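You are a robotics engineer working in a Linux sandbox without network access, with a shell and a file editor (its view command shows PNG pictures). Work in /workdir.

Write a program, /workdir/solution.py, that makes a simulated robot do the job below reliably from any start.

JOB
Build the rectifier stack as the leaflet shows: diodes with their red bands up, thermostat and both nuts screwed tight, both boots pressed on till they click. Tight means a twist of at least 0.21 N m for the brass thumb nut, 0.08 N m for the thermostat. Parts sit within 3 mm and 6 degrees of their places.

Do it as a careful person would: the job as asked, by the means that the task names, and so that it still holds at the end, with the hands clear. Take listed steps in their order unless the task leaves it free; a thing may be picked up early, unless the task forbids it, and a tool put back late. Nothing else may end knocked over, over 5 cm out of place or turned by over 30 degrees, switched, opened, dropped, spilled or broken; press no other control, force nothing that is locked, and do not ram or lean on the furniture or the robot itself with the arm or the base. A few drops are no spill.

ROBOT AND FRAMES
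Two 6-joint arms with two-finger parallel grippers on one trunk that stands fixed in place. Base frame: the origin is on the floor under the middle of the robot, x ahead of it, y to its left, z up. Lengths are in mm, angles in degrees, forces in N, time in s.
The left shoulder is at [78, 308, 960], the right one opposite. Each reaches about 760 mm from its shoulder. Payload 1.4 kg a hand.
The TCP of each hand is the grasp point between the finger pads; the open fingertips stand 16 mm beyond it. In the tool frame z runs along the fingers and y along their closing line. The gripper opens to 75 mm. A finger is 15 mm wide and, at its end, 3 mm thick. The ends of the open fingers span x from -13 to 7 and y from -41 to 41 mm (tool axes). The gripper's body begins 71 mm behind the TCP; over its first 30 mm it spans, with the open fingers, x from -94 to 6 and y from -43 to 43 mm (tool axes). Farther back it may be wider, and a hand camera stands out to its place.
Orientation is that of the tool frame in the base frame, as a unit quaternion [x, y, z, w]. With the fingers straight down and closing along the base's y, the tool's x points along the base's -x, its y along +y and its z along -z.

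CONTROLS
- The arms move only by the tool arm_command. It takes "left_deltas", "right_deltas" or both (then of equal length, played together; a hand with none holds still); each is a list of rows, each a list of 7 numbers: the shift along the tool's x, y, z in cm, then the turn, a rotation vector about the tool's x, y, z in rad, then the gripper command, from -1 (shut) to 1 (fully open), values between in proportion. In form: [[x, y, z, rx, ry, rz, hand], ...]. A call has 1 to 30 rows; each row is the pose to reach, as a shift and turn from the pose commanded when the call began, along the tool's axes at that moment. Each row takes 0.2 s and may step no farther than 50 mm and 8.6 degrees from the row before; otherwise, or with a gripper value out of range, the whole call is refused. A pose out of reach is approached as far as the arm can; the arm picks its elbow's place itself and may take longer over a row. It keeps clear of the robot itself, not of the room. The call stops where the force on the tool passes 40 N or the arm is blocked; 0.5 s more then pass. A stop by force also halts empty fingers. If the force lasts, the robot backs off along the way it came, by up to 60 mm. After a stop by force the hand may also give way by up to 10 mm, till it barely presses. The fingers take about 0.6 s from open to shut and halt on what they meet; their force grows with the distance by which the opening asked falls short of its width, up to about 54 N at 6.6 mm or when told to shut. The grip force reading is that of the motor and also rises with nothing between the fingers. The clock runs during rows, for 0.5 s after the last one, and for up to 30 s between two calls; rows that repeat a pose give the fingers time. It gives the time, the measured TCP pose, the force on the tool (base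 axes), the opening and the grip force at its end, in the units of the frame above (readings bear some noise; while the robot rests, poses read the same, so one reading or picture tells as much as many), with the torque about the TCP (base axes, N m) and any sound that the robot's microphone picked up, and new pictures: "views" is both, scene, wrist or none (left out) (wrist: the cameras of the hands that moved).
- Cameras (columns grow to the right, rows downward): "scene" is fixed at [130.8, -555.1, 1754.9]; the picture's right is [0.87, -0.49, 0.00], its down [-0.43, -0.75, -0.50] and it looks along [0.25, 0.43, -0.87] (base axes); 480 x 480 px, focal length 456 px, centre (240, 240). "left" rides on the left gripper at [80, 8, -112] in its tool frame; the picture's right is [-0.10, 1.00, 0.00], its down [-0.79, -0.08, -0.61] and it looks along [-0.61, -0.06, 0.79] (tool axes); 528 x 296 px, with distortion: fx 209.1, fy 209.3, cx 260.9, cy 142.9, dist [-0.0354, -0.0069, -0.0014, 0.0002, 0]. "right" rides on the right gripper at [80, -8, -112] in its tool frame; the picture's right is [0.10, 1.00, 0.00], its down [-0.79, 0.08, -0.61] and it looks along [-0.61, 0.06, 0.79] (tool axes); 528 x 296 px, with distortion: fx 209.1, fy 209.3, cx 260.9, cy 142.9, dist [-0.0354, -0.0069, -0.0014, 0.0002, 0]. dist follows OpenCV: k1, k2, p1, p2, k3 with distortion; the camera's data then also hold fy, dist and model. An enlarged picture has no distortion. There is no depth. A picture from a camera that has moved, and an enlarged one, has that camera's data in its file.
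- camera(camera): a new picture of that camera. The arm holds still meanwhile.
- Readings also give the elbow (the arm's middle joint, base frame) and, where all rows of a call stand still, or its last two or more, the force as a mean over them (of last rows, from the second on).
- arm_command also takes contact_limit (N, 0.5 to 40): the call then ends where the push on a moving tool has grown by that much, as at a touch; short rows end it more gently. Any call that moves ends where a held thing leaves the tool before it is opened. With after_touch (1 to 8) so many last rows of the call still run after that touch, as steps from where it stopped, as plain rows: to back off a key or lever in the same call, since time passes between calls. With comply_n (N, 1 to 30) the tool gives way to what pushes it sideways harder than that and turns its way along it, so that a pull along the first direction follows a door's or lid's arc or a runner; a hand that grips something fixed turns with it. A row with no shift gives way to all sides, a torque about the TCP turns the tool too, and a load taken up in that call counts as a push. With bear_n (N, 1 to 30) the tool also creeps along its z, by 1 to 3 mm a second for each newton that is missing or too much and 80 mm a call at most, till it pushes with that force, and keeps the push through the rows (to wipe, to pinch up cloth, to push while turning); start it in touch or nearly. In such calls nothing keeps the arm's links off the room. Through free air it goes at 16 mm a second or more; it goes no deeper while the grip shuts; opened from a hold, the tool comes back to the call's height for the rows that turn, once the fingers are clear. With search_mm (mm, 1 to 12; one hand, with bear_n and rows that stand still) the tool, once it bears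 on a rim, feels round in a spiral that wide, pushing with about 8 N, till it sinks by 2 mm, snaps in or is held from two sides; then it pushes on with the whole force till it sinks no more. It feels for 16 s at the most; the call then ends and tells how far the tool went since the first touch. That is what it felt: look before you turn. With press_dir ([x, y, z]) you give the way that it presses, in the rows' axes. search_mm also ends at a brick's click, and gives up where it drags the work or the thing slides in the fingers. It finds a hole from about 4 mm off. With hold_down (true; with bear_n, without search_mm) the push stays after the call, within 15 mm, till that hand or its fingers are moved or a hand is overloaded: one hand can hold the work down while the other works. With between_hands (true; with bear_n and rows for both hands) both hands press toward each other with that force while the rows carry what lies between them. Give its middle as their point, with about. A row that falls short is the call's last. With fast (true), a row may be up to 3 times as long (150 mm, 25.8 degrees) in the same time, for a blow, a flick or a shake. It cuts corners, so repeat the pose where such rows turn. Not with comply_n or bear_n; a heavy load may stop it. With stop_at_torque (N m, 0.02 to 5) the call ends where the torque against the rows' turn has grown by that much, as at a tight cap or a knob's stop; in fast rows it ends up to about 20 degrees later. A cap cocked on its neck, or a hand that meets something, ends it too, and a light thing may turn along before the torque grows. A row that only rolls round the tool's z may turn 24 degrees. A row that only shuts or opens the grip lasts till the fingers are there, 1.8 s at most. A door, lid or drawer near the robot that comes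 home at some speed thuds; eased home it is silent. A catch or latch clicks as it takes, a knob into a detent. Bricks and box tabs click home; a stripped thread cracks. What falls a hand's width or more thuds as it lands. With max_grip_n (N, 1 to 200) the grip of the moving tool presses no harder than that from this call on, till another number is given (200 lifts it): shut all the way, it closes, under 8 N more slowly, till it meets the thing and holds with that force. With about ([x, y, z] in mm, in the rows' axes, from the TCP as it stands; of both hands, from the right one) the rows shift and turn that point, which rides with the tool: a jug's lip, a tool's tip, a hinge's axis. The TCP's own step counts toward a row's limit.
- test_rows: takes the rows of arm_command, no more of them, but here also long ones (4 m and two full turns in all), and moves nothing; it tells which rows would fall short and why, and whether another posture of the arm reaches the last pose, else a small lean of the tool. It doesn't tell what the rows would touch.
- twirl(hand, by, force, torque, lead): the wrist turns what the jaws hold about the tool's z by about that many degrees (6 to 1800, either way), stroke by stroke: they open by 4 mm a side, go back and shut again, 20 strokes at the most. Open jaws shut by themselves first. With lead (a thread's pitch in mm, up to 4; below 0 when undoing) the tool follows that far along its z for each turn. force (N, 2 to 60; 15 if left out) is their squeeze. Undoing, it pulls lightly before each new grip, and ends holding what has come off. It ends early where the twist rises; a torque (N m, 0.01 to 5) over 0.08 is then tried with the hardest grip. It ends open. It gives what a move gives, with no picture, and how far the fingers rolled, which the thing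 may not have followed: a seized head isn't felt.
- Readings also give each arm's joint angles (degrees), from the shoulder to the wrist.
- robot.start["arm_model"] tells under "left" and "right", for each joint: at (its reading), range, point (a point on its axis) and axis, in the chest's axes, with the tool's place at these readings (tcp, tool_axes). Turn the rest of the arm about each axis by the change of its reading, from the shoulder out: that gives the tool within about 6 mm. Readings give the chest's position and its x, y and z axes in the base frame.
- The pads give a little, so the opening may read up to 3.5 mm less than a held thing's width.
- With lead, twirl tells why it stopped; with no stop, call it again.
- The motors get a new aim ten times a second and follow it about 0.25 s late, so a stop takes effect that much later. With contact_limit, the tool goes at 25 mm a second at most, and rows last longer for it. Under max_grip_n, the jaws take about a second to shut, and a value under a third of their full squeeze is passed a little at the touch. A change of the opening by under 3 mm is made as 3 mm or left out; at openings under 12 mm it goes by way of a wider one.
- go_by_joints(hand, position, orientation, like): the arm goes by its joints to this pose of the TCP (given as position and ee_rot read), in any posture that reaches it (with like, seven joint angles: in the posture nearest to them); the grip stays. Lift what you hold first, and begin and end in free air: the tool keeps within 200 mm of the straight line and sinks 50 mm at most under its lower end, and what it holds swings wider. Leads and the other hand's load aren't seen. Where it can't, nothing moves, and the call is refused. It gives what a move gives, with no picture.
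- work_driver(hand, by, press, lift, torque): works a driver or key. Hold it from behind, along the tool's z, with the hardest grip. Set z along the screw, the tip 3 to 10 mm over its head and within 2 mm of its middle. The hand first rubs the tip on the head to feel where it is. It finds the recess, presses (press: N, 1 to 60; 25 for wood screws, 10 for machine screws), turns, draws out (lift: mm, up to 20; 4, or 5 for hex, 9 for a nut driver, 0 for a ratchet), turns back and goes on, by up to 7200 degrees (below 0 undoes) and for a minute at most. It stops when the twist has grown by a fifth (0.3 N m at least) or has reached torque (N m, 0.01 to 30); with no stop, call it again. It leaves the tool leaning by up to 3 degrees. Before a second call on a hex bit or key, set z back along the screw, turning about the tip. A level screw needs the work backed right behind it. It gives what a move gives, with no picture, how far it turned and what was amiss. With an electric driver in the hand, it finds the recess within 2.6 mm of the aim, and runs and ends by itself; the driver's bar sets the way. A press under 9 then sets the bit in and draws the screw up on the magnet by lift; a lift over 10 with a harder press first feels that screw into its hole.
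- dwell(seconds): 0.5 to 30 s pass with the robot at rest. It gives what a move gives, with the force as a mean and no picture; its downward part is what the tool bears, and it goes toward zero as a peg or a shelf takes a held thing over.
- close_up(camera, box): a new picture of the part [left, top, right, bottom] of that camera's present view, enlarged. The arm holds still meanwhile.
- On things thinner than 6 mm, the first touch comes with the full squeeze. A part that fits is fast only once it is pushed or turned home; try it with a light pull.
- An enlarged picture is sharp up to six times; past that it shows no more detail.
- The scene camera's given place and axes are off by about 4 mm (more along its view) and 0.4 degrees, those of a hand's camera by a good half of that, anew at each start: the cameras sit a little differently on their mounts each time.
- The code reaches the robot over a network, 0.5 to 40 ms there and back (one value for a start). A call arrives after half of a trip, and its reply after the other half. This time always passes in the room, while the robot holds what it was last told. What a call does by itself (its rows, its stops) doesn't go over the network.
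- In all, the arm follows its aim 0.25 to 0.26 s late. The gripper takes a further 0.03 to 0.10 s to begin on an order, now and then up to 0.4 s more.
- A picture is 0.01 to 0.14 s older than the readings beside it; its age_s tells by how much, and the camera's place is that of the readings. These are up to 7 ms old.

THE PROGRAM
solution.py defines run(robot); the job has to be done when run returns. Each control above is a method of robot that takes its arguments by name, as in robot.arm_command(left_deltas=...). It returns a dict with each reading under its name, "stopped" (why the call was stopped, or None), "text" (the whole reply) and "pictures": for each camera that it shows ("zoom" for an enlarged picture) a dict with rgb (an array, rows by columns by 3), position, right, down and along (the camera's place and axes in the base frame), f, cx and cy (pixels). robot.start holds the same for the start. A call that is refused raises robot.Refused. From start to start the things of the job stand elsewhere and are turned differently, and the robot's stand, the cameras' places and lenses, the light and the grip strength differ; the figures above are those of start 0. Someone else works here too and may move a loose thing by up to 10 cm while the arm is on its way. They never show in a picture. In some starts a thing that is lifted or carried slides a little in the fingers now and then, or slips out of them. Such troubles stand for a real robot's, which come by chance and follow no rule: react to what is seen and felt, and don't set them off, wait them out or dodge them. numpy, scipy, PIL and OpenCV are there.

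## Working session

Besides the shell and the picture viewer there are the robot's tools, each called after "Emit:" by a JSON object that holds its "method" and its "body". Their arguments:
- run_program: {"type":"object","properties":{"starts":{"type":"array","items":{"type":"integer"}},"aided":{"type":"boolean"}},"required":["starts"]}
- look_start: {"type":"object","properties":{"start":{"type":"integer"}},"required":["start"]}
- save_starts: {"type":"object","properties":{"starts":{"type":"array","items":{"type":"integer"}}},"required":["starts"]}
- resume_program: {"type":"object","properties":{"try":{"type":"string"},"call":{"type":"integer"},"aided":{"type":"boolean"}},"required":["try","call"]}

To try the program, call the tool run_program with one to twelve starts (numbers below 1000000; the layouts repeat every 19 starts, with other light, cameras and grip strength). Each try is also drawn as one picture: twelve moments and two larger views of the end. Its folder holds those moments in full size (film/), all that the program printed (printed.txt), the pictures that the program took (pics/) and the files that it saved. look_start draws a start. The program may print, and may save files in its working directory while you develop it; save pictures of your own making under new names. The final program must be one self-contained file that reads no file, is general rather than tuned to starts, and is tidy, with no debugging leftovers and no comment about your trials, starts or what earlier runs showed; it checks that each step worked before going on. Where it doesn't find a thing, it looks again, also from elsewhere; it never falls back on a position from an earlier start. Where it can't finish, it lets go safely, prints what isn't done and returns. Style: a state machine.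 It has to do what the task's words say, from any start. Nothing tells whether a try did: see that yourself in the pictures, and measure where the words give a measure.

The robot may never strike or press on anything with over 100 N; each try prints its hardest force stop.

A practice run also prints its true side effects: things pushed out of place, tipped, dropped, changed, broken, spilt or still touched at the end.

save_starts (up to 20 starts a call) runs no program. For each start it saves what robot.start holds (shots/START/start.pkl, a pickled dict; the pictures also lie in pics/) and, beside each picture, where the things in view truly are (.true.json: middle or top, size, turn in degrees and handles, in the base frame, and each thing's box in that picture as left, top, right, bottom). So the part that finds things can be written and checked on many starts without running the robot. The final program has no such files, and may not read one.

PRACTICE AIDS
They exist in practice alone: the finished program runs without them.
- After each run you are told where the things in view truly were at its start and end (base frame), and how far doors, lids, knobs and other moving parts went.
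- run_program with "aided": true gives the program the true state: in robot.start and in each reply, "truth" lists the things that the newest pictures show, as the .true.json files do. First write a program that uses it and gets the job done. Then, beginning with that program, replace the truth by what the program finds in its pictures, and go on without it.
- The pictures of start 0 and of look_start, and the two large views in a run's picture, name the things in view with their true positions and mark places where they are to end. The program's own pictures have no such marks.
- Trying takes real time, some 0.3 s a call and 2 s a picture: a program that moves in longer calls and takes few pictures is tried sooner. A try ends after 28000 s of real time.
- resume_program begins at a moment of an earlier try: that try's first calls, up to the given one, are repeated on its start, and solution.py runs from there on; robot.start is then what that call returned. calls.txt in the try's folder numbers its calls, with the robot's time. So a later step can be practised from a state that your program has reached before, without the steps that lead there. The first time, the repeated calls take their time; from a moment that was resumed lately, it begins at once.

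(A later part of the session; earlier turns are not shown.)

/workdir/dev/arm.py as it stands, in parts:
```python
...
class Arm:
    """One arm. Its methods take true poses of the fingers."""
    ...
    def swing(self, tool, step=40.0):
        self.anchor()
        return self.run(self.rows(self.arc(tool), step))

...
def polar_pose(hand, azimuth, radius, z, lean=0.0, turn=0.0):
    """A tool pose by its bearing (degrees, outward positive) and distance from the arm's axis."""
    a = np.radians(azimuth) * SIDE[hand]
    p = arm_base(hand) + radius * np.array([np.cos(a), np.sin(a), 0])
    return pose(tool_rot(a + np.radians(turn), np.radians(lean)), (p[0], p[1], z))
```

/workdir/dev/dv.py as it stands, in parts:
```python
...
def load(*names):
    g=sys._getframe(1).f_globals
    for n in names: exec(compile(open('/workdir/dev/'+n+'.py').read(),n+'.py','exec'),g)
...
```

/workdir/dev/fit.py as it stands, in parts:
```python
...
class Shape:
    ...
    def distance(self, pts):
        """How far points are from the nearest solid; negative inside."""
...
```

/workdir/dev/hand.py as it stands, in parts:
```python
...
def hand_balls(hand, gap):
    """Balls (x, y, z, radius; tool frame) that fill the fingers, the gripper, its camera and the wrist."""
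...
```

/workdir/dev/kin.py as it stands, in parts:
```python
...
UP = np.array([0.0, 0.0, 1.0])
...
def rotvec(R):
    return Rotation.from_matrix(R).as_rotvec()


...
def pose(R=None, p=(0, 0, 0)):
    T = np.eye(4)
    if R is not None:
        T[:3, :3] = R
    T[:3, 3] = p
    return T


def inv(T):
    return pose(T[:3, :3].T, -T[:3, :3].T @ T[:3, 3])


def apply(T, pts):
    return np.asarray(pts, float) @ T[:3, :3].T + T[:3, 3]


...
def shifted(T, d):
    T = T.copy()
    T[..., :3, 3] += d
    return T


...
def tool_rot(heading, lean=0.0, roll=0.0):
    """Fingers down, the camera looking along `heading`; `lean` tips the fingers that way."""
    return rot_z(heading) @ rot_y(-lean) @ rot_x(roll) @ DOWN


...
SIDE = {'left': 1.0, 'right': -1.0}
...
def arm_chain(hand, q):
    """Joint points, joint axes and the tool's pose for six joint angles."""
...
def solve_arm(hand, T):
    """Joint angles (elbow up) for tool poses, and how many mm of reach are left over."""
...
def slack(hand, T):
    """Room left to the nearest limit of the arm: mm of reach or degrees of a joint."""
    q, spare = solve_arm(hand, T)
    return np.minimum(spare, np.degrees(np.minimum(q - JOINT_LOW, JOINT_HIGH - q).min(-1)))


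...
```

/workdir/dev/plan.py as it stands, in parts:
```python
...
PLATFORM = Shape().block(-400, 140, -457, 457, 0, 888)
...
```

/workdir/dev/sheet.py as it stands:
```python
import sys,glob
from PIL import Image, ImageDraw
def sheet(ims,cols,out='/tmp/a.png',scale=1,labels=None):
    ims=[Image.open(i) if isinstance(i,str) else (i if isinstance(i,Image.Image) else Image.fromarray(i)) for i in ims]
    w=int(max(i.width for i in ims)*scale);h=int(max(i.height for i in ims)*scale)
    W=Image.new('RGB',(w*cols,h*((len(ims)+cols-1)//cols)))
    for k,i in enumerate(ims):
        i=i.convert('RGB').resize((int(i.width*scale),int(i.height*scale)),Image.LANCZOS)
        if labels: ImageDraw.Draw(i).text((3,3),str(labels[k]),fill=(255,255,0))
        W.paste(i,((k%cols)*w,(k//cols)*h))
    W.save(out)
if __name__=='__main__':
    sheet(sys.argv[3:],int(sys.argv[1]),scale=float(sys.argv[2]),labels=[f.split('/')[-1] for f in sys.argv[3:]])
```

Emit:
{"method": "run_program", "body": {"starts": [2,5]}}

```text
start 2: the program ran to its end; ended at 1426 s after 746 calls; force stops 0; side effects: none; picture: runs/026_start2/film.png
truly, at the start (base frame, mm): lower heat sink middle [387.0, -81.0, 785.0], turned 3.0 degrees; lower bus bar middle [538.0, 231.0, 752.0], turned -87.0 degrees; upper bus bar middle [374.0, -385.0, 747.0], turned 165.0 degrees; diode locator middle [657.0, -60.0, 745.0], turned -77.0 degrees; disc diode middle [506.0, 402.0, 740.0], turned 152.0 degrees; disc diode middle [311.0, 178.0, 740.0], turned 143.0 degrees; disc diode middle [237.0, 316.0, 740.0], turned 146.0 degrees; upper heat sink middle [757.0, 346.0, 748.0], turned -82.0 degrees; stud sleeve middle [447.0, -249.0, 748.0], turned -160.0 degrees; insulating collar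 middle [635.0, -599.0, 734.0], turned 177.0 degrees; thrust washer middle [531.0, -564.0, 743.0], turned -70.0 degrees; stud sleeve middle [636.0, -284.0, 748.0], turned -71.0 degrees; insulating collar middle [441.0, -567.0, 734.0], turned 84.0 degrees; thrust washer middle [579.0, -546.0, 743.0], turned -70.0 degrees; blue terminal boot middle [407.0, 268.0, 739.0], turned -32.0 degrees; red terminal boot middle [632.0, 105.0, 739.0], turned 98.0 degrees
truly, at the end (base frame, mm): lower heat sink middle [351.0, -38.0, 785.0], turned -13.0 degrees; lower bus bar middle [342.0, -71.0, 785.0], turned -13.0 degrees; upper bus bar middle [342.0, -71.0, 809.0], turned -14.0 degrees; diode locator middle [350.0, -38.0, 782.0], turned 167.0 degrees; disc diode middle [401.0, -49.0, 789.0], turned 79.0 degrees; disc diode middle [349.0, -37.0, 789.0], turned 41.0 degrees; disc diode middle [298.0, -26.0, 789.0], turned -2.0 degrees; upper heat sink middle [351.0, -38.0, 821.0], turned -14.0 degrees; stud sleeve middle [256.0, -15.0, 793.0], turned -92.0 degrees; insulating collar middle [445.0, -60.0, 817.0], turned -132.0 degrees; thrust washer middle [256.0, -16.0, 822.0], turned -12.0 degrees; stud sleeve middle [445.0, -61.0, 793.0], turned -47.0 degrees; insulating collar middle [257.0, -16.0, 817.0], turned 100.0 degrees; thrust washer middle [445.0, -60.0, 823.0], turned -43.0 degrees; blue terminal boot middle [278.0, -101.0, 791.0], turned -71.0 degrees; red terminal boot middle [391.0, -128.0, 825.0], turned 180.0 degrees
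The rectifier stack is built.

start 5: the program ran to its end; ended at 1077 s after 546 calls; force stops 0; side effects: none; picture: runs/026_start5/film.png
truly, at the start (base frame, mm): lower heat sink middle [343.0, -157.0, 785.0], turned -172.0 degrees; lower bus bar middle [529.0, 224.0, 752.0], turned -91.0 degrees; upper bus bar middle [425.0, -628.0, 740.0], turned -175.0 degrees; diode locator middle [544.0, -132.0, 745.0], turned -76.0 degrees; disc diode middle [509.0, 391.0, 740.0], turned -173.0 degrees; disc diode middle [447.0, -27.0, 740.0], turned -86.0 degrees; disc diode middle [221.0, 363.0, 740.0], turned -142.0 degrees; upper heat sink middle [637.0, 128.0, 748.0], turned 89.0 degrees; stud sleeve middle [594.0, -349.0, 748.0], turned -25.0 degrees; insulating collar middle [612.0, -530.0, 734.0], turned -45.0 degrees; thrust washer middle [476.0, -583.0, 743.0], turned -64.0 degrees; stud sleeve middle [367.0, -381.0, 748.0], turned 18.0 degrees; insulating collar middle [386.0, -334.0, 734.0], turned 111.0 degrees; thrust washer middle [523.0, -561.0, 743.0], turned -64.0 degrees; blue terminal boot middle [180.0, 32.0, 739.0], turned -105.0 degrees; red terminal boot middle [253.0, 148.0, 739.0], turned 44.0 degrees
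truly, at the end (base frame, mm): lower heat sink middle [344.0, -157.0, 785.0], turned -173.0 degrees; lower bus bar middle [340.0, -124.0, 785.0], turned -173.0 degrees; upper bus bar middle [425.0, -628.0, 740.0], turned -175.0 degrees; diode locator middle [344.0, -158.0, 782.0], turned -173.0 degrees; disc diode middle [509.0, 391.0, 740.0], turned -173.0 degrees; disc diode middle [344.0, -158.0, 789.0], turned -137.0 degrees; disc diode middle [221.0, 363.0, 740.0], turned -142.0 degrees; upper heat sink middle [637.0, 128.0, 748.0], turned 89.0 degrees; stud sleeve middle [248.0, -170.0, 793.0], turned 64.0 degrees; insulating collar middle [612.0, -530.0, 734.0], turned -45.0 degrees; thrust washer middle [476.0, -583.0, 743.0], turned -64.0 degrees; stud sleeve middle [440.0, -145.0, 793.0], turned 38.0 degrees; insulating collar middle [386.0, -334.0, 734.0], turned 111.0 degrees; thrust washer middle [523.0, -561.0, 743.0], turned -64.0 degrees; blue terminal boot middle [180.0, 32.0, 739.0], turned -105.0 degrees; red terminal boot middle [253.0, 148.0, 739.0], turned 44.0 degrees
Stopped: row 1 steps farther than a row can; nothing moved.
Not done: diode, diode, upper bar, upper heat sink, collar, collar, washer, washer, nut, nut, blue boot, red boot
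```

```bash
cd /workdir/runs/026_start2; grep -vE "^   (\.|~)" trace.txt | grep -vE " (INSPECT|GRASP|CARRY|CHOOSE_PART|PLAN)( |$)" | cut -c1-170 | tr -s ' ' | awk '{printf "%s;", $0} /CHECK|found/ {print ""}'; echo; grep -E "REFUSED|anchor" trace.txt | head -5
```

```text
0 FIND_BASE ;40 CALIBRATE ;91 SURVEY ; found lowerh[387,-79]0.00 locato[656,-55]0.82 upperb[368,-414]0.79 upperh[754,351]0.73 lowerb[569,235]0.67 collar[444,-562]0.88 nut[373,-548]0.86 diode[308,181]0.86 co;
 cpu 14.8;91 SITE_BASE ; base [387 -79 730] 3.8 [-1 [-40.0 75.0 0.00]];91 TOW ;101 SITE_BASE ; base [352 -36 730] -12.9 None; move relay right lean 50 w 22 cost 9.5 from [592 -210 743] r 531 lying to [250 -560 730];109 SET_DOWN thermostat; move build right lean 9 w 22 cost 0.00 from [251 -560 730] r 322 to [340 -89 775];126 ALIGN thermostat;131 INSERT thermostat;132 SCREW thermostat;141 VERIFY thermostat; CHECK 0.70 [0.03 0.24 0.59] 0.33;
 move build right lean 9 w 14 cost 0.10 from [448 -247 731] r 392 to [256 -14 775];154 ALIGN sleeve;159 INSERT sleeve;161 VERIFY sleeve; CHECK 0.66 [-0.31 -0.87 1.2] 0.36;
 move build right lean 24 w 14 cost 0.75 from [636 -279 732] r 576 to [448 -58 775];174 ALIGN sleeve;179 INSERT sleeve;181 VERIFY sleeve; CHECK 0.69 [-1.1 -0.93 1.7] 0.34;
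 move build left lean 20 w 50 cost 3.6 from [569 235 743] r 513 to [350 -36 775];196 ALIGN lower bar;201 INSERT lower bar;207 VERIFY lower bar; CHECK 0.81 [-1.3 -0.09 1.5] 0.46;
 move drag left lean 49 w 54 cost 12.5 from [656 -55 745] r 693 to [552 5 745];217 DRAG locator; move build right lean 29 w 54 cost 3.2 from [547 -5 739] r 568 to [351 -36 779];235 ALIGN locator;240 INSERT locator;247 VERIFY locator; CHECK 0.82 [-2.4 -0.06 0.97] 0.19;
 move build left lean 9 w 42 cost 0.11 from [308 181 733] r 275 to [351 -36 779];262 ALIGN diode;267 INSERT diode;269 VERIFY diode; CHECK 0.60 [-1.4 -0.46 -0.37] 1.6;
 move build left lean 10 w 42 cost 0.21 from [234 318 733] r 174 to [299 -25 779]; move build left lean 9 w 42 cost 0.22 from [234 320 728] r 174 to [299 -25 779];291 ALIGN diode;296 INSERT diode;298 VERIFY diode; CHECK 0.58 [-1.8 -0.30 -0.82] 1.5;
 move build left lean 14 w 42 cost 0.11 from [504 405 730] r 456 to [403 -48 779];312 ALIGN diode;317 INSERT diode;319 VERIFY diode; CHECK 0.61 [-2.1 0.51 -0.18] 1.0;
 move build right lean -16 w 50 cost 5.6 from [368 -414 742] r 328 to [352 -37 799];334 ALIGN upper bar;337 ALIGN upper bar;340 ALIGN upper bar;343 ALIGN upper bar;346 ALIGN upper bar;351 INSERT upper bar;359 ALIGN upper bar;364 INSERT upper bar;371 VERIFY upper bar; CHECK 0.77 [-2.3 -0.24 2.4] 0.49;
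 move drag left lean 48 w 8.2 cost 18.3 from [754 351 731] r 695 to [634 351 731]; move drag left lean 51 w 8.2 cost 20.2 from [757 352 730] r 698 to [637 352 730]; move drag left lean 48 w 8.2 cost 21.0 from [750 351 731] r 692 to [630 351 731];393 DRAG upper heat sink; move relay left lean 27 w 57 cost 8.6 from [645 352 730] r 587 to [430 440 730];409 SET_DOWN upper heat sink; move build left lean 12 w 54 cost 0.12 from [421 438 733] r 387 to [351 -37 803];426 ALIGN upper heat sink;429 ALIGN upper heat sink;434 INSERT upper heat sink;442 ALIGN upper heat sink;445 ALIGN upper heat sink;450 INSERT upper heat sink;457 VERIFY upper heat sink; CHECK 0.77 [-1.1 0.46 -0.18] 0.63;
 move build right lean 14 w 28 cost 0.64 from [444 -562 731] r 464 to [257 -15 813];473 ALIGN collar;478 INSERT collar;480 VERIFY collar; CHECK 0.89 [0.16 0.23 0.53] 0.62;
 move build right lean 39 w 28 cost 3.2 from [637 -592 731] r 646 to [448 -58 813];494 ALIGN collar;499 INSERT collar;501 VERIFY collar; CHECK 0.95 [0.02 -0.01 -0.81] 0.61;
 move build right lean 19 w 24 cost 0.44 from [534 -559 743] r 539 to [258 -11 821]; move build right lean 18 w 24 cost 0.45 from [534 -559 741] r 539 to [258 -11 821]; move build right lean 33 w 24 cost 1.6 from [535 -559 740] r 540 to [258 -11 821]; move build right lean 33 w 24 cost 2.1 from [534 -560 741] r 540 to [258 -11 821];537 ALIGN washer;542 INSERT washer;544 VERIFY washer; CHECK 0.54 [-0.34 1.00 -0.51] 0.34;
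 move build right lean 24 w 24 cost 0.74 from [582 -540 743] r 574 to [446 -63 821];557 ALIGN washer;562 INSERT washer;564 VERIFY washer; CHECK 0.48 [-0.99 0.32 0.31] 0.64;
 move build right lean 9 w 28.8 cost 0.06 from [373 -548 732] r 398 to [256 -14 824];578 ALIGN nut;583 INSERT nut;584 SCREW nut;602 VERIFY nut; CHECK 0.60 [-1.0 -0.04 0.77] 0.73;
 move relay right lean 44 w 28.8 cost 7.6 from [711 -460 730] r 670 to [370 -560 730];614 SET_DOWN nut; move build right lean 9 w 28.8 cost 0.15 from [370 -558 730] r 403 to [448 -58 824];630 ALIGN nut;635 INSERT nut;636 SCREW nut;651 VERIFY nut; CHECK 0.52 [-0.74 0.13 1.1] 0.70;
 move relay left lean 10 w 19.0 cost 9.5 from [413 264 741] r 344 lying to [422 100 740];664 SET_DOWN blue boot; move build right lean 49 w 19.0 cost 5.4 from [420 99 740] r 529 lying to [280 -99 779];683 ALIGN blue boot;688 INSERT blue boot;689 PRESS blue boot;693 VERIFY blue boot; CHECK 0.90 [-0.48 -1.0 1.5] 0.27;
 move relay left lean 25 w 19.0 cost 11.4 from [630 119 740] r 602 lying to [282 448 740]; move relay left lean -15 w 19.0 cost 12.5 from [630 120 740] r 602 lying to [390 248 740];710 SET_DOWN red boot; move build left lean -29 w 19.0 cost 5.4 from [392 248 739] r 334 lying to [387 -123 803];728 ALIGN red boot;733 INSERT red boot;734 PRESS red boot;738 VERIFY red boot; CHECK 0.20 [-0.41 2.0 1.0] 3.9;
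 TROUBLE None;743 FINISH red boot;END 746 cpu 89.3;
   . anchor 250 was [-0.86 0.12 -1.6] now [0.30 -0.30 -0.40] 
   . anchor 282 was [-0.17 0.36 -0.91] now [0.10 0.00 0.00] 
   . anchor 359 was [-2.1 3.2 -7.9] now [-2.9 -1.0 -3.0] 
   . anchor 374 was [0.02 -0.13 -2.1] now [-0.20 -0.20 -0.30] 
   . anchor 442 was [-3.0 3.2 -6.1] now [-1.6 1.3 -1.9] 
```

View /workdir/runs/026_start2/film.png

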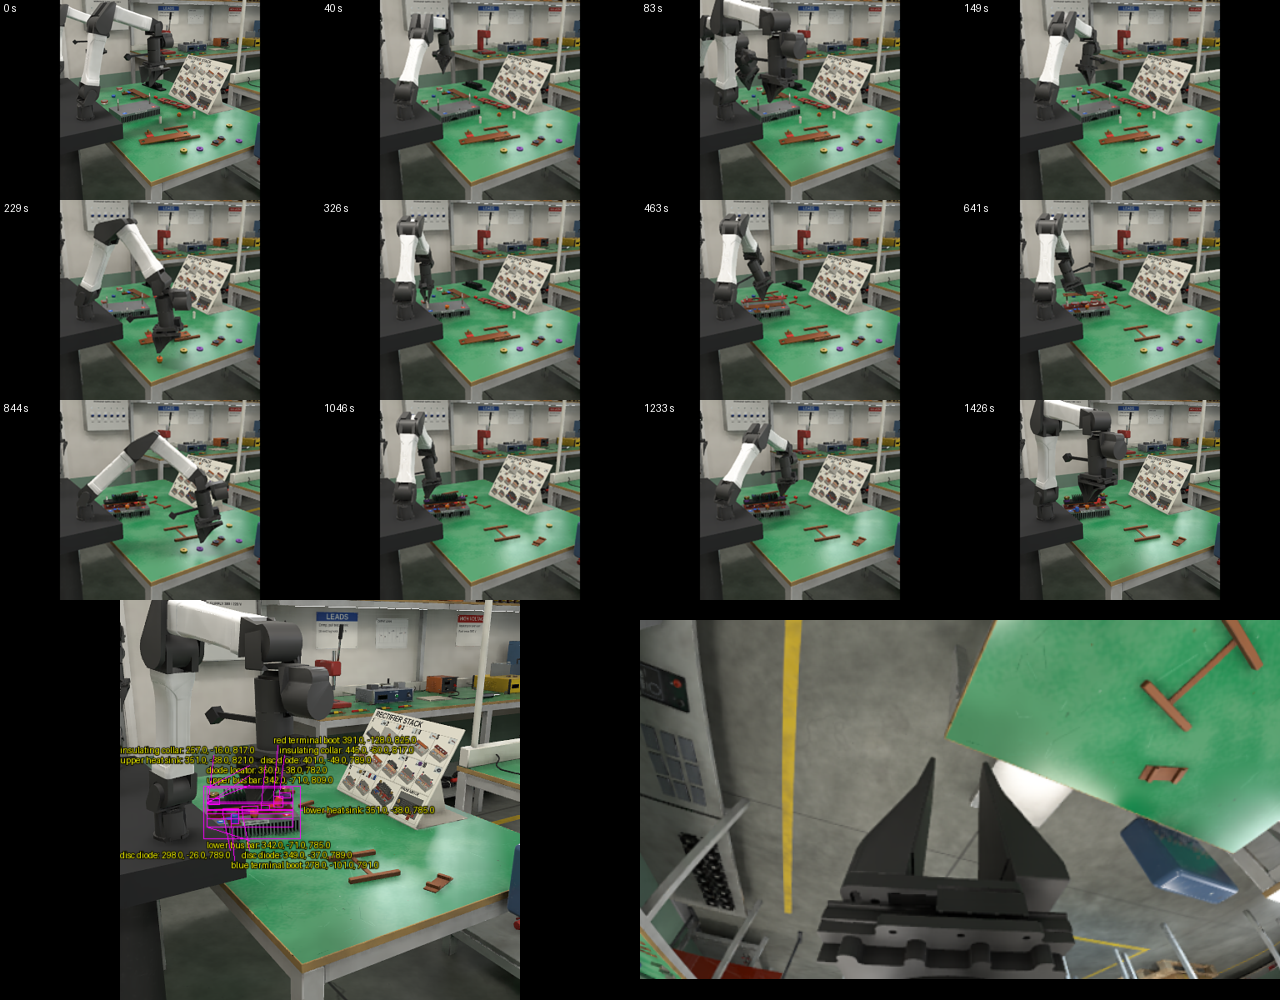

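```bash
cd /workdir/dev; cat > tr.sh <<'E'
#!/bin/bash
# tr.sh RUNGLOB a b : trace lines between calls
awk -v a=$2 -v b=$3 '{ if ($1 ~ /^[0-9]+$/) n=$1; else if (($1=="."||$1=="~") && $2 ~ /^[0-9]+$/) n=$2; if (n>=a && n<=b) print }' /workdir/runs/$1/trace.txt | tr -s ' ' | cut -c1-${4:-150}
E
cat > sum.sh <<'E'
#!/bin/bash
# one line per built part: the states that are out of the ordinary
for d in /workdir/runs/$1; do echo "== $(basename $d)"; python3 - $d <<'P'
import sys,re
cur=[]; last=None
for l in open(sys.argv[1]+'/trace.txt'):
    w=l.split()
    if not w: continue
    if w[0].isdigit():
        n,st=w[0],w[1]; part=' '.join(w[2:])
        if st in('SURVEY','TOW','RECOVER','FIND_BASE') and int(n)>95 or st=='TOW' or st==last or st in('SEARCH','MEND'): cur.append(n+st[:5])
        elif st=='ALIGN' and last=='INSERT': cur.append(n+'reINS')
        elif st=='PLAN' and last in('INSPECT','GRASP'): cur.append(n+last[:4]+'x')
        last=st
    elif w[0]=='move' and w[1]!='build': cur.append(n+w[1][:3])
    elif w[0] in('TROUBLE','REFUSED','Traceback') and w[1]!='None': cur.append('!'+' '.join(w[1:])[:70])
    elif w[0]=='found' and not l.strip().endswith('[]'): cur.append(l[l.index('MISSING'):].strip())
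    elif w[0]=='CHECK':
        v=[float(x) for x in re.findall(r'-?[\d.]+',l)]
        if v[0]<.45 or abs(v[3])>2 or v[4]>3: cur.append('CHECK'+str(v))
        if cur: print(' ',n,part+':',*cur)
        cur=[]
    elif w[0]=='END': print(' ',*cur,l.strip())
P
done
E
chmod +x *.sh; ./tr.sh 026_start2 583 602 110; ./tr.sh 026_start2 683 694 170;  ./tr.sh 026_start2 728 742 170
```

```text
 . 583 r nudge z 864.4 lag [-1.3 -0.27 -1.3] F [-2 -3 -1] tq -0.01 gap 28.1 
583 INSERT nut
 . 584 r lower_to z 857.9 lag [-2.2 -1.3 -1.1] F [1 2 0] tq -0.01 gap 28.1 
584 SCREW nut
 . 585 r stroke z 854.2 lag [-1.0 0.49 -2.2] F [2 1 0] tq 0.06 gap 27.9 
 . 586 r stroke z 852.6 lag [-0.04 -0.11 -2.3] F [-1 -3 1] tq 0.06 gap 27.5 
 . 587 r stroke z 851.4 lag [-0.53 0.18 -2.0] F [1 0 0] tq 0.05 gap 27.5 
 . 588 r stroke z 850.0 lag [-0.23 0.08 -1.9] F [0 -3 0] tq 0.02 gap 27.7 
 . 589 r stroke z 848.3 lag [-0.73 0.48 -2.1] F [-1 -2 1] tq 0.03 gap 27.4 
 . 590 r stroke z 846.9 lag [-0.03 0.27 -2.0] F [-2 -4 -1] tq 0.01 gap 27.5 
 . 591 r stroke z 845.1 lag [-0.73 0.47 -2.2] F [-1 -3 0] tq 0.02 gap 27.7 
 . 592 r stroke z 843.9 lag [0.48 -0.33 -2.0] F [-1 -2 1] tq 0.06 gap 27.5 
 . 593 r stroke z 844.0 lag [-0.32 0.17 -1.7] F [0 0 0] tq 0.03 gap 27.5 
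 . 594 r stroke z 843.5 lag [0.08 -0.33 -2.2] F [-2 -2 -2] tq 0.02 gap 27.7 
 . 595 r stroke z 843.2 lag [-0.42 0.17 -2.5] F [-1 0 -1] tq 0.06 gap 27.5 
 . 596 r stroke z 844.0 lag [-0.32 0.07 -1.7] F [3 3 -1] tq 0.10 gap 27.5 
 . 597 r stroke z 843.7 lag [0.48 -0.13 -2.0] F [-1 -4 -1] tq 0.03 gap 27.5 
 . 598 r stroke z 843.1 lag [-0.22 0.27 -2.6] F [-2 -3 -4] tq 0.04 gap 27.5 
 . 599 r stroke z 844.0 lag [-0.92 0.47 -1.7] F [4 2 0] tq 0.07 gap 27.5 
 . 600 r stroke z 843.5 lag [-0.02 -0.13 -2.2] F [3 3 1] tq 0.12 gap 27.5 
 . 601 r stroke z 843.9 lag [0.68 -0.53 -1.8] F [-1 -1 0] tq 0.36 gap 27.5 
 . 602 r stroke z 844.1 lag [0.68 -0.73 -1.6] F [-1 -2 0] tq 0.35 gap 27.5 
602 VERIFY nut
683 ALIGN blue boot
 ~ 685 look_in_hand 0.92/0.92 n126 d [0.16 0.02 -0.22] r [-0.16 0.02 -0.13]
 ~ 685 look_at_base 0.88/0.89 n51 d [-1.5 0.56 0.06] r [0.06 -0.02 -0.12]
 . 686 r align z 817.0 lag [0.45 0.66 -1.6] F [-1 0 1] tq 0.01 gap 17.8 
 . 687 r nudge z 817.9 lag [0.10 1.3 -2.3] F [1 -1 -2] tq -0.03 gap 17.8 
 . 688 r nudge z 818.4 lag [-0.15 1.00 -2.6] F [0 0 -1] tq 0.01 gap 17.8 
688 INSERT blue boot
 . 689 r lower_to z 814.1 lag [-0.94 0.81 -0.21] F [0 0 2] tq 0.00 gap 17.8 
689 PRESS blue boot
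 . 690 r grip z 814.0 lag [-0.84 1.0 -0.31] F [-1 0 2] tq 0.06 gap 17.6 
 . 691 r bear z 808.3 lag [-0.64 0.71 -6.0] F [0 1 1] tq -0.02 gap 17.6 
 . 692 r bear z 800.3 lag [-0.60 1.3 -8.0] F [-1 -2 6] tq -0.01 gap 17.6 
 . 693 r bear z 796.9 lag [-0.20 0.50 -3.2] F [4 -14 18] tq 0.00 gap 17.6 heard: snap
693 VERIFY blue boot
 . 694 r grip z 795.0 lag [-1.4 1.6 -1.9] F [2 -4 10] tq 0.04 gap 27.7 
728 ALIGN red boot
 ~ 730 look_in_hand 0.83/0.83 n115 d [-0.46 -0.18 0.74] r [-0.18 -0.02 0.34]
 ~ 730 look_at_base 0.64/0.65 n55 d [1.5 -1.0 0.62] r [-0.03 0.23 -0.27]
 . 731 l align z 842.2 lag [-0.65 0.19 1.4] F [0 0 2] tq 0.03 gap 18.2 
 . 732 l nudge z 840.3 lag [0.18 -0.59 1.1] F [1 -4 -2] tq 0.01 gap 18.2 
 . 733 l nudge z 838.8 lag [0.02 -0.08 -0.89] F [0 -3 -1] tq -0.01 gap 18.2 
733 INSERT red boot
 . 734 l lower_to z 837.7 lag [0.86 -0.53 3.2] F [-2 -4 4] tq -0.01 gap 18.2 
734 PRESS red boot
 . 735 l grip z 837.6 lag [0.86 -0.53 3.1] F [-3 2 4] tq 0.04 gap 18.0 
 . 736 l bear z 836.0 lag [0.86 -0.33 1.5] F [-6 2 7] tq 0.02 gap 18.0 
 . 737 l bear z 833.8 lag [0.50 -0.30 -2.2] F [-9 1 13] tq 0.03 gap 18.0 
 . 738 l bear z 829.9 lag [4.0 0.50 -4.0] F [-8 2 14] tq 0.03 gap 18.2 
738 VERIFY red boot
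 . 739 l grip z 816.5 lag [-0.70 0.40 -13.3] F [0 0 4] tq 0.04 gap 28.1 
 . 740 l rise z 836.7 lag [-2.4 -0.90 -23.1] F [1 -1 -2] tq 0.01 gap 28.1 
 . anchor 741 was [-2.4 -0.90 -23.1] now [-0.20 0.00 -0.50] 
```

```bash
cd /workdir/runs/026_start2; ls o07[2-4]*; python3 ../../dev/sheet.py 1 0.55 o0730_look_at_base.jpg o0743_look_at_base.jpg
```

```text
o0721_look_at.jpg
o0726_look_in_hand.jpg
o0730_look_at_base.jpg
o0730_look_in_hand.jpg
o0743_look_at_base.jpg
o0743_verify.jpg
```

View /tmp/a.png

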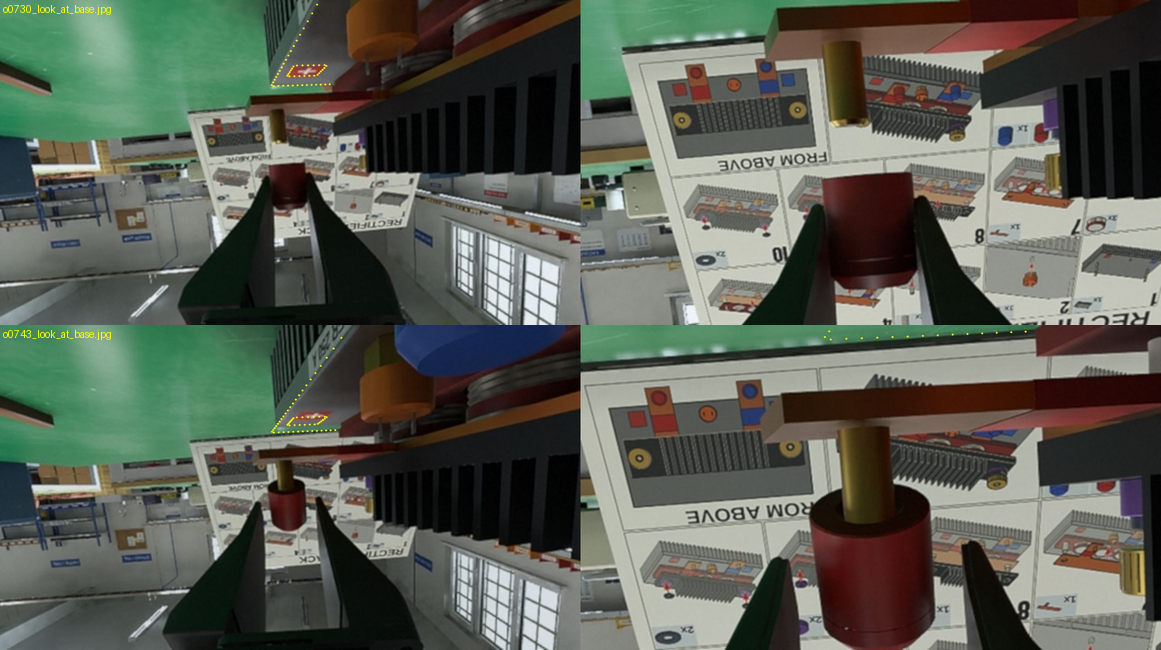

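```bash
cd /workdir/dev; ./tr.sh 026_start2 334 376 135 | grep -v nudge; ./tr.sh 026_start2 426 446 135 | grep -v nudge;  ./tr.sh 026_start2 507 523 135
```

```text
334 ALIGN upper bar
 ~ 336 look_in_hand 0.82/0.82 n146 d [-0.21 -0.01 0.69] r [-0.66 -0.00 -0.22]
 ~ 336 look_at_base 0.93/0.93 n84 d [-0.09 0.39 0.49] r [-0.01 -0.19 0.27]
337 ALIGN upper bar
 ~ 339 look_in_hand 0.83/0.83 n143 d [-0.03 0.00 0.16] r [-0.04 0.14 0.02]
 ~ 339 look_at_base 0.94/0.94 n86 d [-0.12 0.15 1.0] r [-0.01 -0.17 -0.04]
340 ALIGN upper bar
 ~ 342 look_in_hand 0.82/0.82 n142 d [-0.01 -0.04 -0.06] r [-0.01 -0.12 -0.01]
 ~ 342 look_at_base 0.94/0.94 n85 d [0.33 0.19 1.5] r [-0.02 -0.21 -0.03]
343 ALIGN upper bar
 ~ 345 look_in_hand 0.83/0.83 n143 d [-0.04 0.06 0.12] r [0.02 0.18 -0.00]
 ~ 345 look_at_base 0.94/0.94 n87 d [0.70 -0.77 1.3] r [-0.04 -0.16 -0.13]
346 ALIGN upper bar
 ~ 348 look_in_hand 0.82/0.82 n142 d [0.02 0.01 -0.15] r [-0.01 -0.17 -0.02]
 ~ 348 look_at_base 0.94/0.94 n85 d [0.02 -0.03 1.2] r [-0.02 -0.16 -0.00]
 . 349 r align z 852.3 lag [-4.4 -0.93 -3.9] F [2 4 -4] tq -0.07 gap 49.9 
351 INSERT upper bar
 . 352 r lower_to z 848.3 lag [-6.1 -0.90 -5.2] F [0 1 -4] tq -0.01 gap 49.9 
 . 353 r lower_to z 829.4 lag [-5.0 -1.5 -3.0] F [1 2 -3] tq 0.00 gap 49.9 
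 . 356 r lower_to z 824.3 lag [-0.56 -0.97 3.7] F [-3 -4 11] tq 0.09 gap 49.9 
 . 357 r bear z 824.7 lag [-2.5 1.0 4.2] F [-5 3 5] tq -0.16 gap 49.9 
 . 358 r rise z 857.4 lag [-2.1 3.2 -7.9] F [0 -1 -7] tq -0.01 gap 49.9 
 . anchor 359 was [-2.1 3.2 -7.9] now [-2.9 -1.0 -3.0] 
359 ALIGN upper bar
 ~ 361 look_in_hand 0.82/0.82 n145 d [-0.03 -0.07 -0.15] r [0.11 0.19 0.10]
 ~ 361 look_at_base 0.92/0.93 n91 d [-1.0 0.79 0.88] r [0.10 -0.15 0.16]
 . 362 r align z 850.3 lag [-4.6 0.20 -5.4] F [3 4 -5] tq -0.03 gap 49.9 
364 INSERT upper bar
 . 365 r lower_to z 848.9 lag [-6.9 -0.95 -4.0] F [0 0 -4] tq -0.02 gap 49.9 
 . 366 r lower_to z 827.8 lag [-4.2 0.20 -3.0] F [-2 -1 -2] tq 0.01 gap 49.9 
 . 369 r lower_to z 824.5 lag [0.44 0.61 4.0] F [-2 0 10] tq 0.01 gap 49.9 
 . 370 r bear z 814.1 lag [-5.5 0.71 -6.6] F [0 -2 0] tq -0.01 gap 49.9 stopped in row 2 (right hand): it sank and bears again, or is h
 . 371 r lower_to z 813.4 lag [0.30 -0.40 1.6] F [-1 -3 6] tq 0.05 gap 49.9 
371 VERIFY upper bar
 . 372 r grip z 813.8 lag [1.1 0.60 2.0] F [-1 -2 6] tq 0.06 gap 58.9 
 . 373 r rise z 849.0 lag [0.02 -0.13 -2.1] F [1 0 -2] tq 0.00 gap 58.9 
 . anchor 374 was [0.02 -0.13 -2.1] now [-0.20 -0.20 -0.30] 
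 ~ 376 look_at_base 0.93/0.93 n97 d [-0.32 -1.0 0.52] r [0.17 -0.16 -0.03]
 ~ 376 verify 0.77/0.83 n170 d [-2.3 0.27 2.4] r [-0.28 0.40 0.13]
 CHECK 0.77 [-2.3 -0.24 2.4] 0.49
376 CHOOSE_PART 
376 PLAN upper heat sink
 move drag left lean 48 w 8.2 cost 18.3 from [754 351 731] r 695 to [634 351 731]
376 INSPECT upper heat sink
426 ALIGN upper heat sink
 ~ 428 look_in_hand 0.53/0.53 n90 d [0.31 0.23 -0.02] r [-0.37 0.05 -0.65]
 ~ 428 look_in_hand 0.67/0.70 n77 d [-6.0 0.16 4.0] r [1.5 8.7 0.28]
 ~ 428 look_in_hand 0.77/0.83 n75 d [-8.8 1.6 0.96] r [0.10 16.1 -0.42]
 ~ 428 look_at_base 0.78/0.78 n62 d [0.12 0.56 0.39] r [-0.00 -0.11 0.06]
429 ALIGN upper heat sink
 ~ 431 look_in_hand 0.85/0.85 n69 d [0.06 0.36 -0.24] r [-0.41 -0.05 -0.26]
 ~ 431 look_at_base 0.85/0.85 n69 d [0.71 0.37 0.58] r [-0.02 -0.15 0.13]
 . 432 l align z 859.8 lag [-1.2 3.0 -0.59] F [1 -1 -4] tq 0.00 gap 53.8 
434 INSERT upper heat sink
 . 435 l lower_to z 853.7 lag [-1.3 2.7 -0.75] F [-2 2 -4] tq -0.03 gap 53.8 
 . 436 l lower_to z 832.2 lag [-0.11 1.2 0.23] F [1 1 -2] tq 0.01 gap 53.8 
 . 439 l lower_to z 829.1 lag [2.7 -0.87 5.0] F [-2 2 4] tq 0.05 gap 53.8 
 . 440 l bear z 829.5 lag [1.2 -2.7 5.5] F [3 -3 3] tq 0.14 gap 53.8 
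 . 441 l rise z 863.3 lag [-3.0 3.2 -6.1] F [-1 2 -7] tq -0.03 gap 53.8 
 . anchor 442 was [-3.0 3.2 -6.1] now [-1.6 1.3 -1.9] 
442 ALIGN upper heat sink
 ~ 444 look_in_hand 0.84/0.84 n69 d [-0.01 -0.00 0.07] r [0.01 -0.39 -0.04]
 ~ 444 look_at_base 0.83/0.84 n71 d [-1.5 -1.1 0.24] r [-0.06 -0.08 -0.25]
445 ALIGN upper heat sink
 ~ 507 look_at 0.61/0.64 n138 d [0.13 -0.07 -2.4] r [-1.3 0.86 4.1]
507 GRASP washer
 . 508 r grasp z 759.4 lag [0.20 1.00 0.24] F [0 1 1] tq 0.00 gap 36.5 
 . 509 r nudge z 758.4 lag [-0.31 1.3 -0.40] F [-2 2 1] tq -0.02 gap 36.5 
 . 510 r grasp z 755.3 lag [0.38 1.0 -0.13] F [-2 2 2] tq -0.04 gap 36.5 
 . 511 r grip z 755.5 lag [1.2 1.0 0.07] F [4 -1 3] tq 0.01 gap 29.9 
 . 512 r grip z 754.3 lag [0.38 1.9 -1.1] F [2 -1 -1] tq -0.01 gap 35.8 
 . 513 r rise z 789.6 lag [-0.08 0.91 -3.9] F [0 1 -1] tq -0.02 gap 35.8 
513 PLAN washer
 move build right lean 18 w 24 cost 0.45 from [534 -559 741] r 539 to [258 -11 821]
513 INSPECT washer
 ~ 515 look_at 0.66/0.67 n138 d [1.1 -0.06 -0.54] r [-0.50 0.14 1.5]
515 GRASP washer
 . 516 r grasp z 758.8 lag [-0.42 0.33 0.26] F [-4 2 0] tq 0.03 gap 35.8 
 . 517 r grasp z 753.7 lag [-0.03 0.27 -0.60] F [-3 2 1] tq 0.00 gap 35.8 
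 . 518 r grip z 753.7 lag [-0.03 0.37 -0.60] F [1 0 2] tq 0.03 gap 29.0 
 . 519 r grip z 753.7 lag [-0.03 0.47 -0.60] F [0 -1 0] tq 0.00 gap 36.0 
 . 520 r rise z 790.1 lag [0.13 0.33 -2.2] F [7 -3 -2] tq 0.03 gap 36.0 
520 PLAN washer
 move build right lean 33 w 24 cost 1.6 from [535 -559 740] r 540 to [258 -11 821]
520 INSPECT washer
 ~ 522 look_at 0.60/0.61 n141 d [-1.1 -1.2 0.81] r [0.03 -0.77 0.37]
522 GRASP washer
 . 523 r grasp z 759.3 lag [-0.11 -0.24 0.21] F [0 2 1] tq -0.01 gap 36.0 
```

```bash
cd /workdir/dev; ./sum.sh 026_start5 | cut -c1-900
```

```text
== 026_start5
  181 thermostat: 91rel 105rel
  224 sleeve: CHECK[0.71, -0.14, 2.4, 2.4, 0.24]
  273 lower bar: 243ALIGN 246ALIGN 259reINS 262ALIGN
  335GRASx !arm_command row 1 steps farther than a row can; nothing moved !row 1 steps farther than a row can; nothing moved 336RECOV 336SURVE MISSING [nut] 385GRASx !arm_command row 1 steps farther than a row can; nothing moved !row 1 steps farther than a row can; nothing moved 386RECOV 386SURVE !go_by_joints it found no way there; nothing moved 435GRASx !arm_command row 1 steps farther than a row can; nothing moved !row 1 steps farther than a row can; nothing moved 436RECOV 436SURVE !go_by_joints it found no way there; nothing moved 485GRASx !arm_command row 1 steps farther than a row can; nothing moved !row 1 steps farther than a row can; nothing moved 486RECOV 486SURVE MISSING [nut] 535GRASx !arm_command row 1 steps farther than a row can; nothing moved !row 1 steps farther than a row can; nothing moved 536RECOV !row 1 steps farther than a row can; nothing moved END 539 cpu 73.5
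```

```bash
cd /workdir/dev; ./tr.sh 026_start5 326 340 190; ./tr.sh 026_start5 240 273 135 | grep -v nudge; cd ../runs/026_start2; python3 ../../dev/sheet.py 3 0.4 o0507_look_at.jpg o0515_look_at.jpg o0522_look_at.jpg o0428_look_in_hand.jpg o0431_look_in_hand.jpg o0348_look_in_hand.jpg
```

```text
 ~ 326 look_at_base 0.91/0.92 n65 d [-0.41 1.5 0.57] r [0.29 -0.01 0.20]
 ~ 326 verify 0.60/0.62 n147 d [-0.18 -1.4 -1.0] r [1.2 0.11 0.00]
 CHECK 0.60 [0.37 1.4 -1.0] 1.2
326 CHOOSE_PART 
326 PLAN diode
 move build left lean 25 w 42 cost 1.0 from [214 362 732] r 166 to [396 -150 779]
326 INSPECT diode
 ~ 329 look_at 0.65/0.67 n183 d [1.3 0.25 -1.5] r [-1.0 -0.35 -0.12]
329 GRASP diode
 . 330 l grasp z 791.6 lag [-1.1 -3.1 31.8] F [0 1 1] tq 0.00 gap 56.4 
 . 331 l nudge z 791.6 lag [-1.2 -3.1 31.9] F [-1 1 2] tq 0.02 gap 56.4 
 . 332 l grasp z 791.5 lag [0.32 0.10 35.9] F [0 0 0] tq -0.03 gap 56.4 
 . 333 l grip z 791.5 lag [0.00 0.00 0.00] F [-1 1 0] tq -0.01 gap 56.4 
 . 334 l rise z 828.9 lag [0.95 0.41 -0.61] F [0 -1 -2] tq -0.04 gap 56.4 
 . anchor 335 was [0.95 0.41 -0.61] now [-0.10 -0.60 0.00] 
335 PLAN diode
 move build left lean 25 w 42 cost 1.1 from [215 362 730] r 167 to [396 -150 779]
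335 INSPECT diode
 REFUSED arm_command row 1 steps farther than a row can; nothing moved
 TROUBLE row 1 steps farther than a row can; nothing moved
336 RECOVER diode
336 SURVEY 
 . anchor 337 was [0.00 0.00 0.00] now [0.10 0.20 -0.10] 
240 ALIGN lower bar
 ~ 242 look_in_hand 0.84/0.84 n159 d [0.68 -0.05 -0.58] r [-0.04 -0.35 0.13]
 ~ 242 look_at_base 0.92/0.93 n121 d [0.51 -0.95 1.6] r [-0.19 -0.18 0.24]
243 ALIGN lower bar
 ~ 245 look_in_hand 0.83/0.83 n157 d [0.04 -0.05 -0.06] r [-0.03 -0.01 0.05]
 ~ 245 look_at_base 0.92/0.93 n120 d [0.98 0.36 2.0] r [-0.09 -0.12 0.12]
246 ALIGN lower bar
 ~ 248 look_in_hand 0.80/0.80 n159 d [0.17 0.03 -0.09] r [-0.02 0.00 -0.03]
 ~ 248 look_at_base 0.90/0.90 n120 d [0.19 0.20 0.72] r [-0.07 -0.07 0.04]
 . 249 l align z 849.7 lag [-4.0 2.6 -6.4] F [1 -6 -4] tq -0.03 gap 49.6 
251 INSERT lower bar
 . 252 l lower_to z 849.1 lag [-3.8 2.6 -5.5] F [1 -2 -5] tq 0.01 gap 49.6 
 . 253 l lower_to z 827.3 lag [-3.2 2.2 -4.8] F [-4 10 -4] tq 0.01 gap 49.6 
 . 256 l lower_to z 823.8 lag [-3.0 2.8 1.6] F [2 -5 4] tq 0.00 gap 49.6 
 . 257 l bear z 823.3 lag [-2.0 3.6 1.1] F [-4 7 1] tq -0.20 gap 49.6 
 . 258 l rise z 859.0 lag [-0.83 2.3 -5.8] F [1 0 -5] tq -0.01 gap 49.6 
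 . anchor 259 was [-0.83 2.3 -5.8] now [-2.7 0.90 -3.3] 
259 ALIGN lower bar
 ~ 261 look_in_hand 0.83/0.83 n158 d [-0.16 -0.01 -0.21] r [0.44 -0.89 -0.35]
 ~ 261 look_at_base 0.91/0.92 n118 d [-0.13 0.05 1.3] r [-0.15 -0.12 -0.05]
262 ALIGN lower bar
 ~ 264 look_in_hand 0.84/0.84 n159 d [0.13 -0.01 -0.08] r [0.05 -0.04 -0.01]
 ~ 264 look_at_base 0.91/0.91 n119 d [-1.9 -1.1 0.50] r [-0.17 -0.04 -0.22]
 . 265 l align z 852.6 lag [-2.4 0.26 -2.9] F [0 0 -3] tq -0.01 gap 49.6 
267 INSERT lower bar
 . 268 l lower_to z 845.8 lag [-3.3 0.76 -5.6] F [2 -3 -4] tq 0.06 gap 49.6 
 . 269 l lower_to z 827.4 lag [-2.8 0.53 -4.4] F [0 0 -4] tq 0.00 gap 49.6 
 . 272 l lower_to z 818.9 lag [-3.3 1.8 -3.5] F [1 -1 -4] tq 0.01 gap 49.6 
 . 273 l lower_to z 793.7 lag [-3.0 1.4 -1.5] F [-1 3 -1] tq -0.04 gap 49.6 
273 VERIFY lower bar
```

View /tmp/a.png

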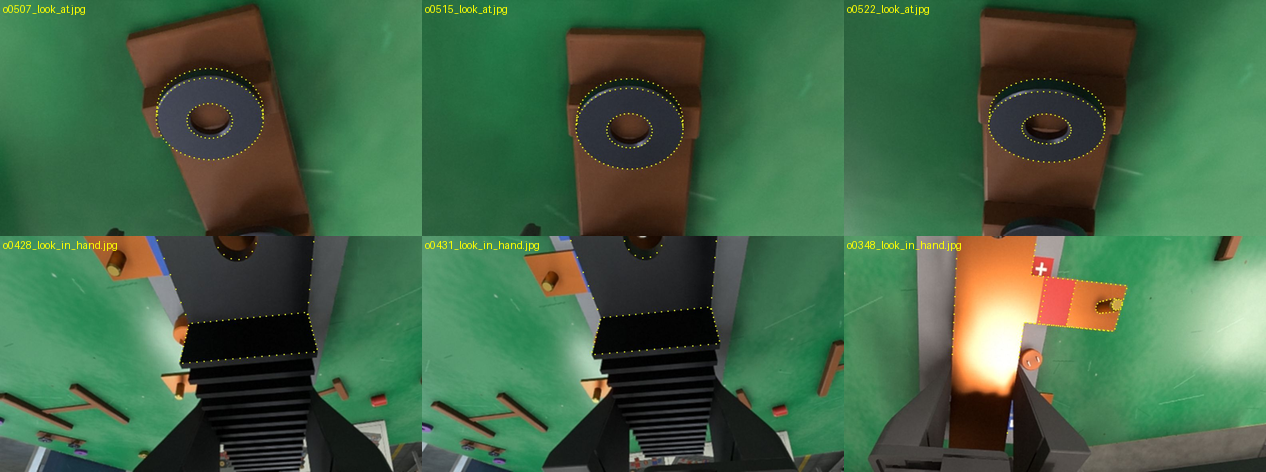

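```bash
cd /workdir/dev; cat > lg.py <<'E'
import pickle,sys,glob,numpy as np
L=pickle.load(open('/workdir/runs/%s/log.pkl'%sys.argv[1],'rb')); t0=0
for i,n,k,r in L:
    dt=r.get('time',t0)-t0; t0+=dt
    if not int(sys.argv[2])<=i<=int(sys.argv[3]) or n=='close_up': continue
    h=k.get('hand') or ('left' if 'left_deltas' in k else 'right'); t=r['text']; t=t[t.index('chest axes'):]; t=t[t.index(']]')+2:].replace('\n','|')[:260]
    print(i,h[0],'%.1fs'%dt,len(k.get(h+'_deltas',[])),r[h+'_position'],r[h+'_joint angles'],'F',r[h+'_force'],t)
E
python3 lg.py 026_start2 355 357; python3 lg.py 026_start2 370 370; python3 lg.py 026_start2 440 440; python3 lg.py 026_start5 327 332; python3 - <<'E'
import pickle,collections
L=pickle.load(open('/workdir/runs/026_start2/log.pkl','rb')); print(collections.Counter(e[1] for e in L), sum(len(e[2].get('left_deltas',e[2].get('right_deltas',[]))) for e in L))
print([ (e[0],e[3]['text'][:0]+e[3]['text'].split('\n')[-1][:60]) for e in L if 'heard' in e[3]['text']])
E
grep -c "out of reach" ../runs/026_start*/trace.txt; ls -l --time-style=full-iso ../runs/026_start2/o0{092,098,746,743}* ../runs/026_start2/solution.py 2>/dev/null | cut -c30-; du -sh ../runs/026_start2
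```

```text
355 r 0.9s 2 [356.0, -37.2, 822.9] [53.9, 27.1, 0.0, 114.2, 31.8, 106.5, -117.2] F [-0.9, 0.2, -1.6] 
356 r 2.0s 7 [357.2, -38.2, 819.4] [54.2, 27.8, 0.0, 114.6, 30.8, 107.8, -117.0] F [-3.3, -4.0, 11.3] 
357 r 16.7s 2 [355.3, -36.2, 819.9] [55.0, 29.2, 0.0, 112.0, 34.2, 108.5, -115.7] F [-4.9, 2.9, 5.4] 
370 r 10.3s 2 [350.3, -37.8, 808.9] [56.1, 27.8, 0.0, 119.6, 23.3, 110.2, -115.9] F [-0.2, -1.8, 0.4] |stopped in row 2 (right hand): it sank and bears again, or is held from two sides; the commanded pose is now the measured one
440 l 16.7s 2 [334.3, -43.5, 832.0] [51.9, 36.7, 0.0, 89.6, 38.7, 100.4, 37.1] F [2.7, -2.9, 3.3] 
327 r 5.0s 20 [142.1, -543.6, 1000.4] [-70.7, 7.6, 0.0, 92.1, 81.7, 92.3, 4.9] F [0.4, -0.2, -1.4] 
328 l 4.3s 19 [221.6, 361.6, 798.2] [-7.2, -5.5, 0.0, 155.9, 30.9, 118.5, 97.7] F [2.2, -1.2, 0.1] 
330 l 1.1s 7 [221.7, 361.2, 793.8] [-7.0, -4.2, 0.0, 156.3, 29.4, 118.5, 97.8] F [-0.5, 0.7, 1.3] 
331 l 0.7s 2 [221.6, 361.2, 793.8] [-7.0, -4.2, 0.0, 156.3, 29.4, 118.5, 97.8] F [-1.2, 0.8, 2.0] 
332 l 1.0s 12 [221.6, 361.2, 793.7] [-7.0, -4.2, 0.0, 156.3, 29.4, 118.5, 97.8] F [0.1, 0.4, 0.5] 
Counter({'arm_command': 534, 'close_up': 204, 'go_by_joints': 8}) 4672
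[(693, 'heard: snap')]
../runs/026_start2/trace.txt:0
../runs/026_start5/trace.txt:0
93 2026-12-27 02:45:47.087565709 +0000 ../runs/026_start2/o0743_look_at_base.jpg
09 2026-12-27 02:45:47.307565700 +0000 ../runs/026_start2/o0743_verify.jpg
07 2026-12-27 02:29:27.372391235 +0000 ../runs/026_start2/solution.py
57M	../runs/026_start2
```

```bash
cd /workdir/dev; cat > e6.py <<'E'

import pickle
def run(robot):
    rng=np.random.default_rng(0); out=[]
    for h in SIDE:
        a=Arm(robot,h); a.swing(polar_pose(h,0,300,950)); back=inv(a.commanded); n=0
        while n<(330 if h=='left' else 120):
            T=pose(tool_rot(rng.uniform(-2.1,2.1),rng.uniform(-.5,.9)),(rng.uniform(160,300),a.side*rng.uniform(-50,550),rng.uniform(742,800)))
            if slack(h,T)<3: continue
            B=hand_balls(h,50); P=apply(T,B[:,:3])
            if (PLATFORM.distance(P)-B[:,3]).min()<0 or (P[:,2]-B[:,3]).min()<720: continue
            n+=1; q0,q1=solve_arm(h,a.commanded)[0],solve_arm(h,shifted(T,UP*60))[0]
            way=[arm_chain(h,q)[2] for q in np.linspace(q0,q1,4)[1:]]+[shifted(T,UP*30),T]
            rows=[[float(v) for v in (*(back@W)[:3,3]/10,*rotvec((back@W)[:3,:3]),.33)] for W in way]
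            try: r=robot.test_rows(**{h+'_deltas':rows})
            except robot.Refused as e: r={'text':'REF '+str(e)}
            out.append((h,T,{k:v for k,v in r.items() if k!='pictures'}))
    pickle.dump(out,open('out.pkl','wb'))
E
cat kin.py fit.py parts.py hand.py arm.py find.py plan.py e6.py > ../solution.py
```

```text
(no output)
```

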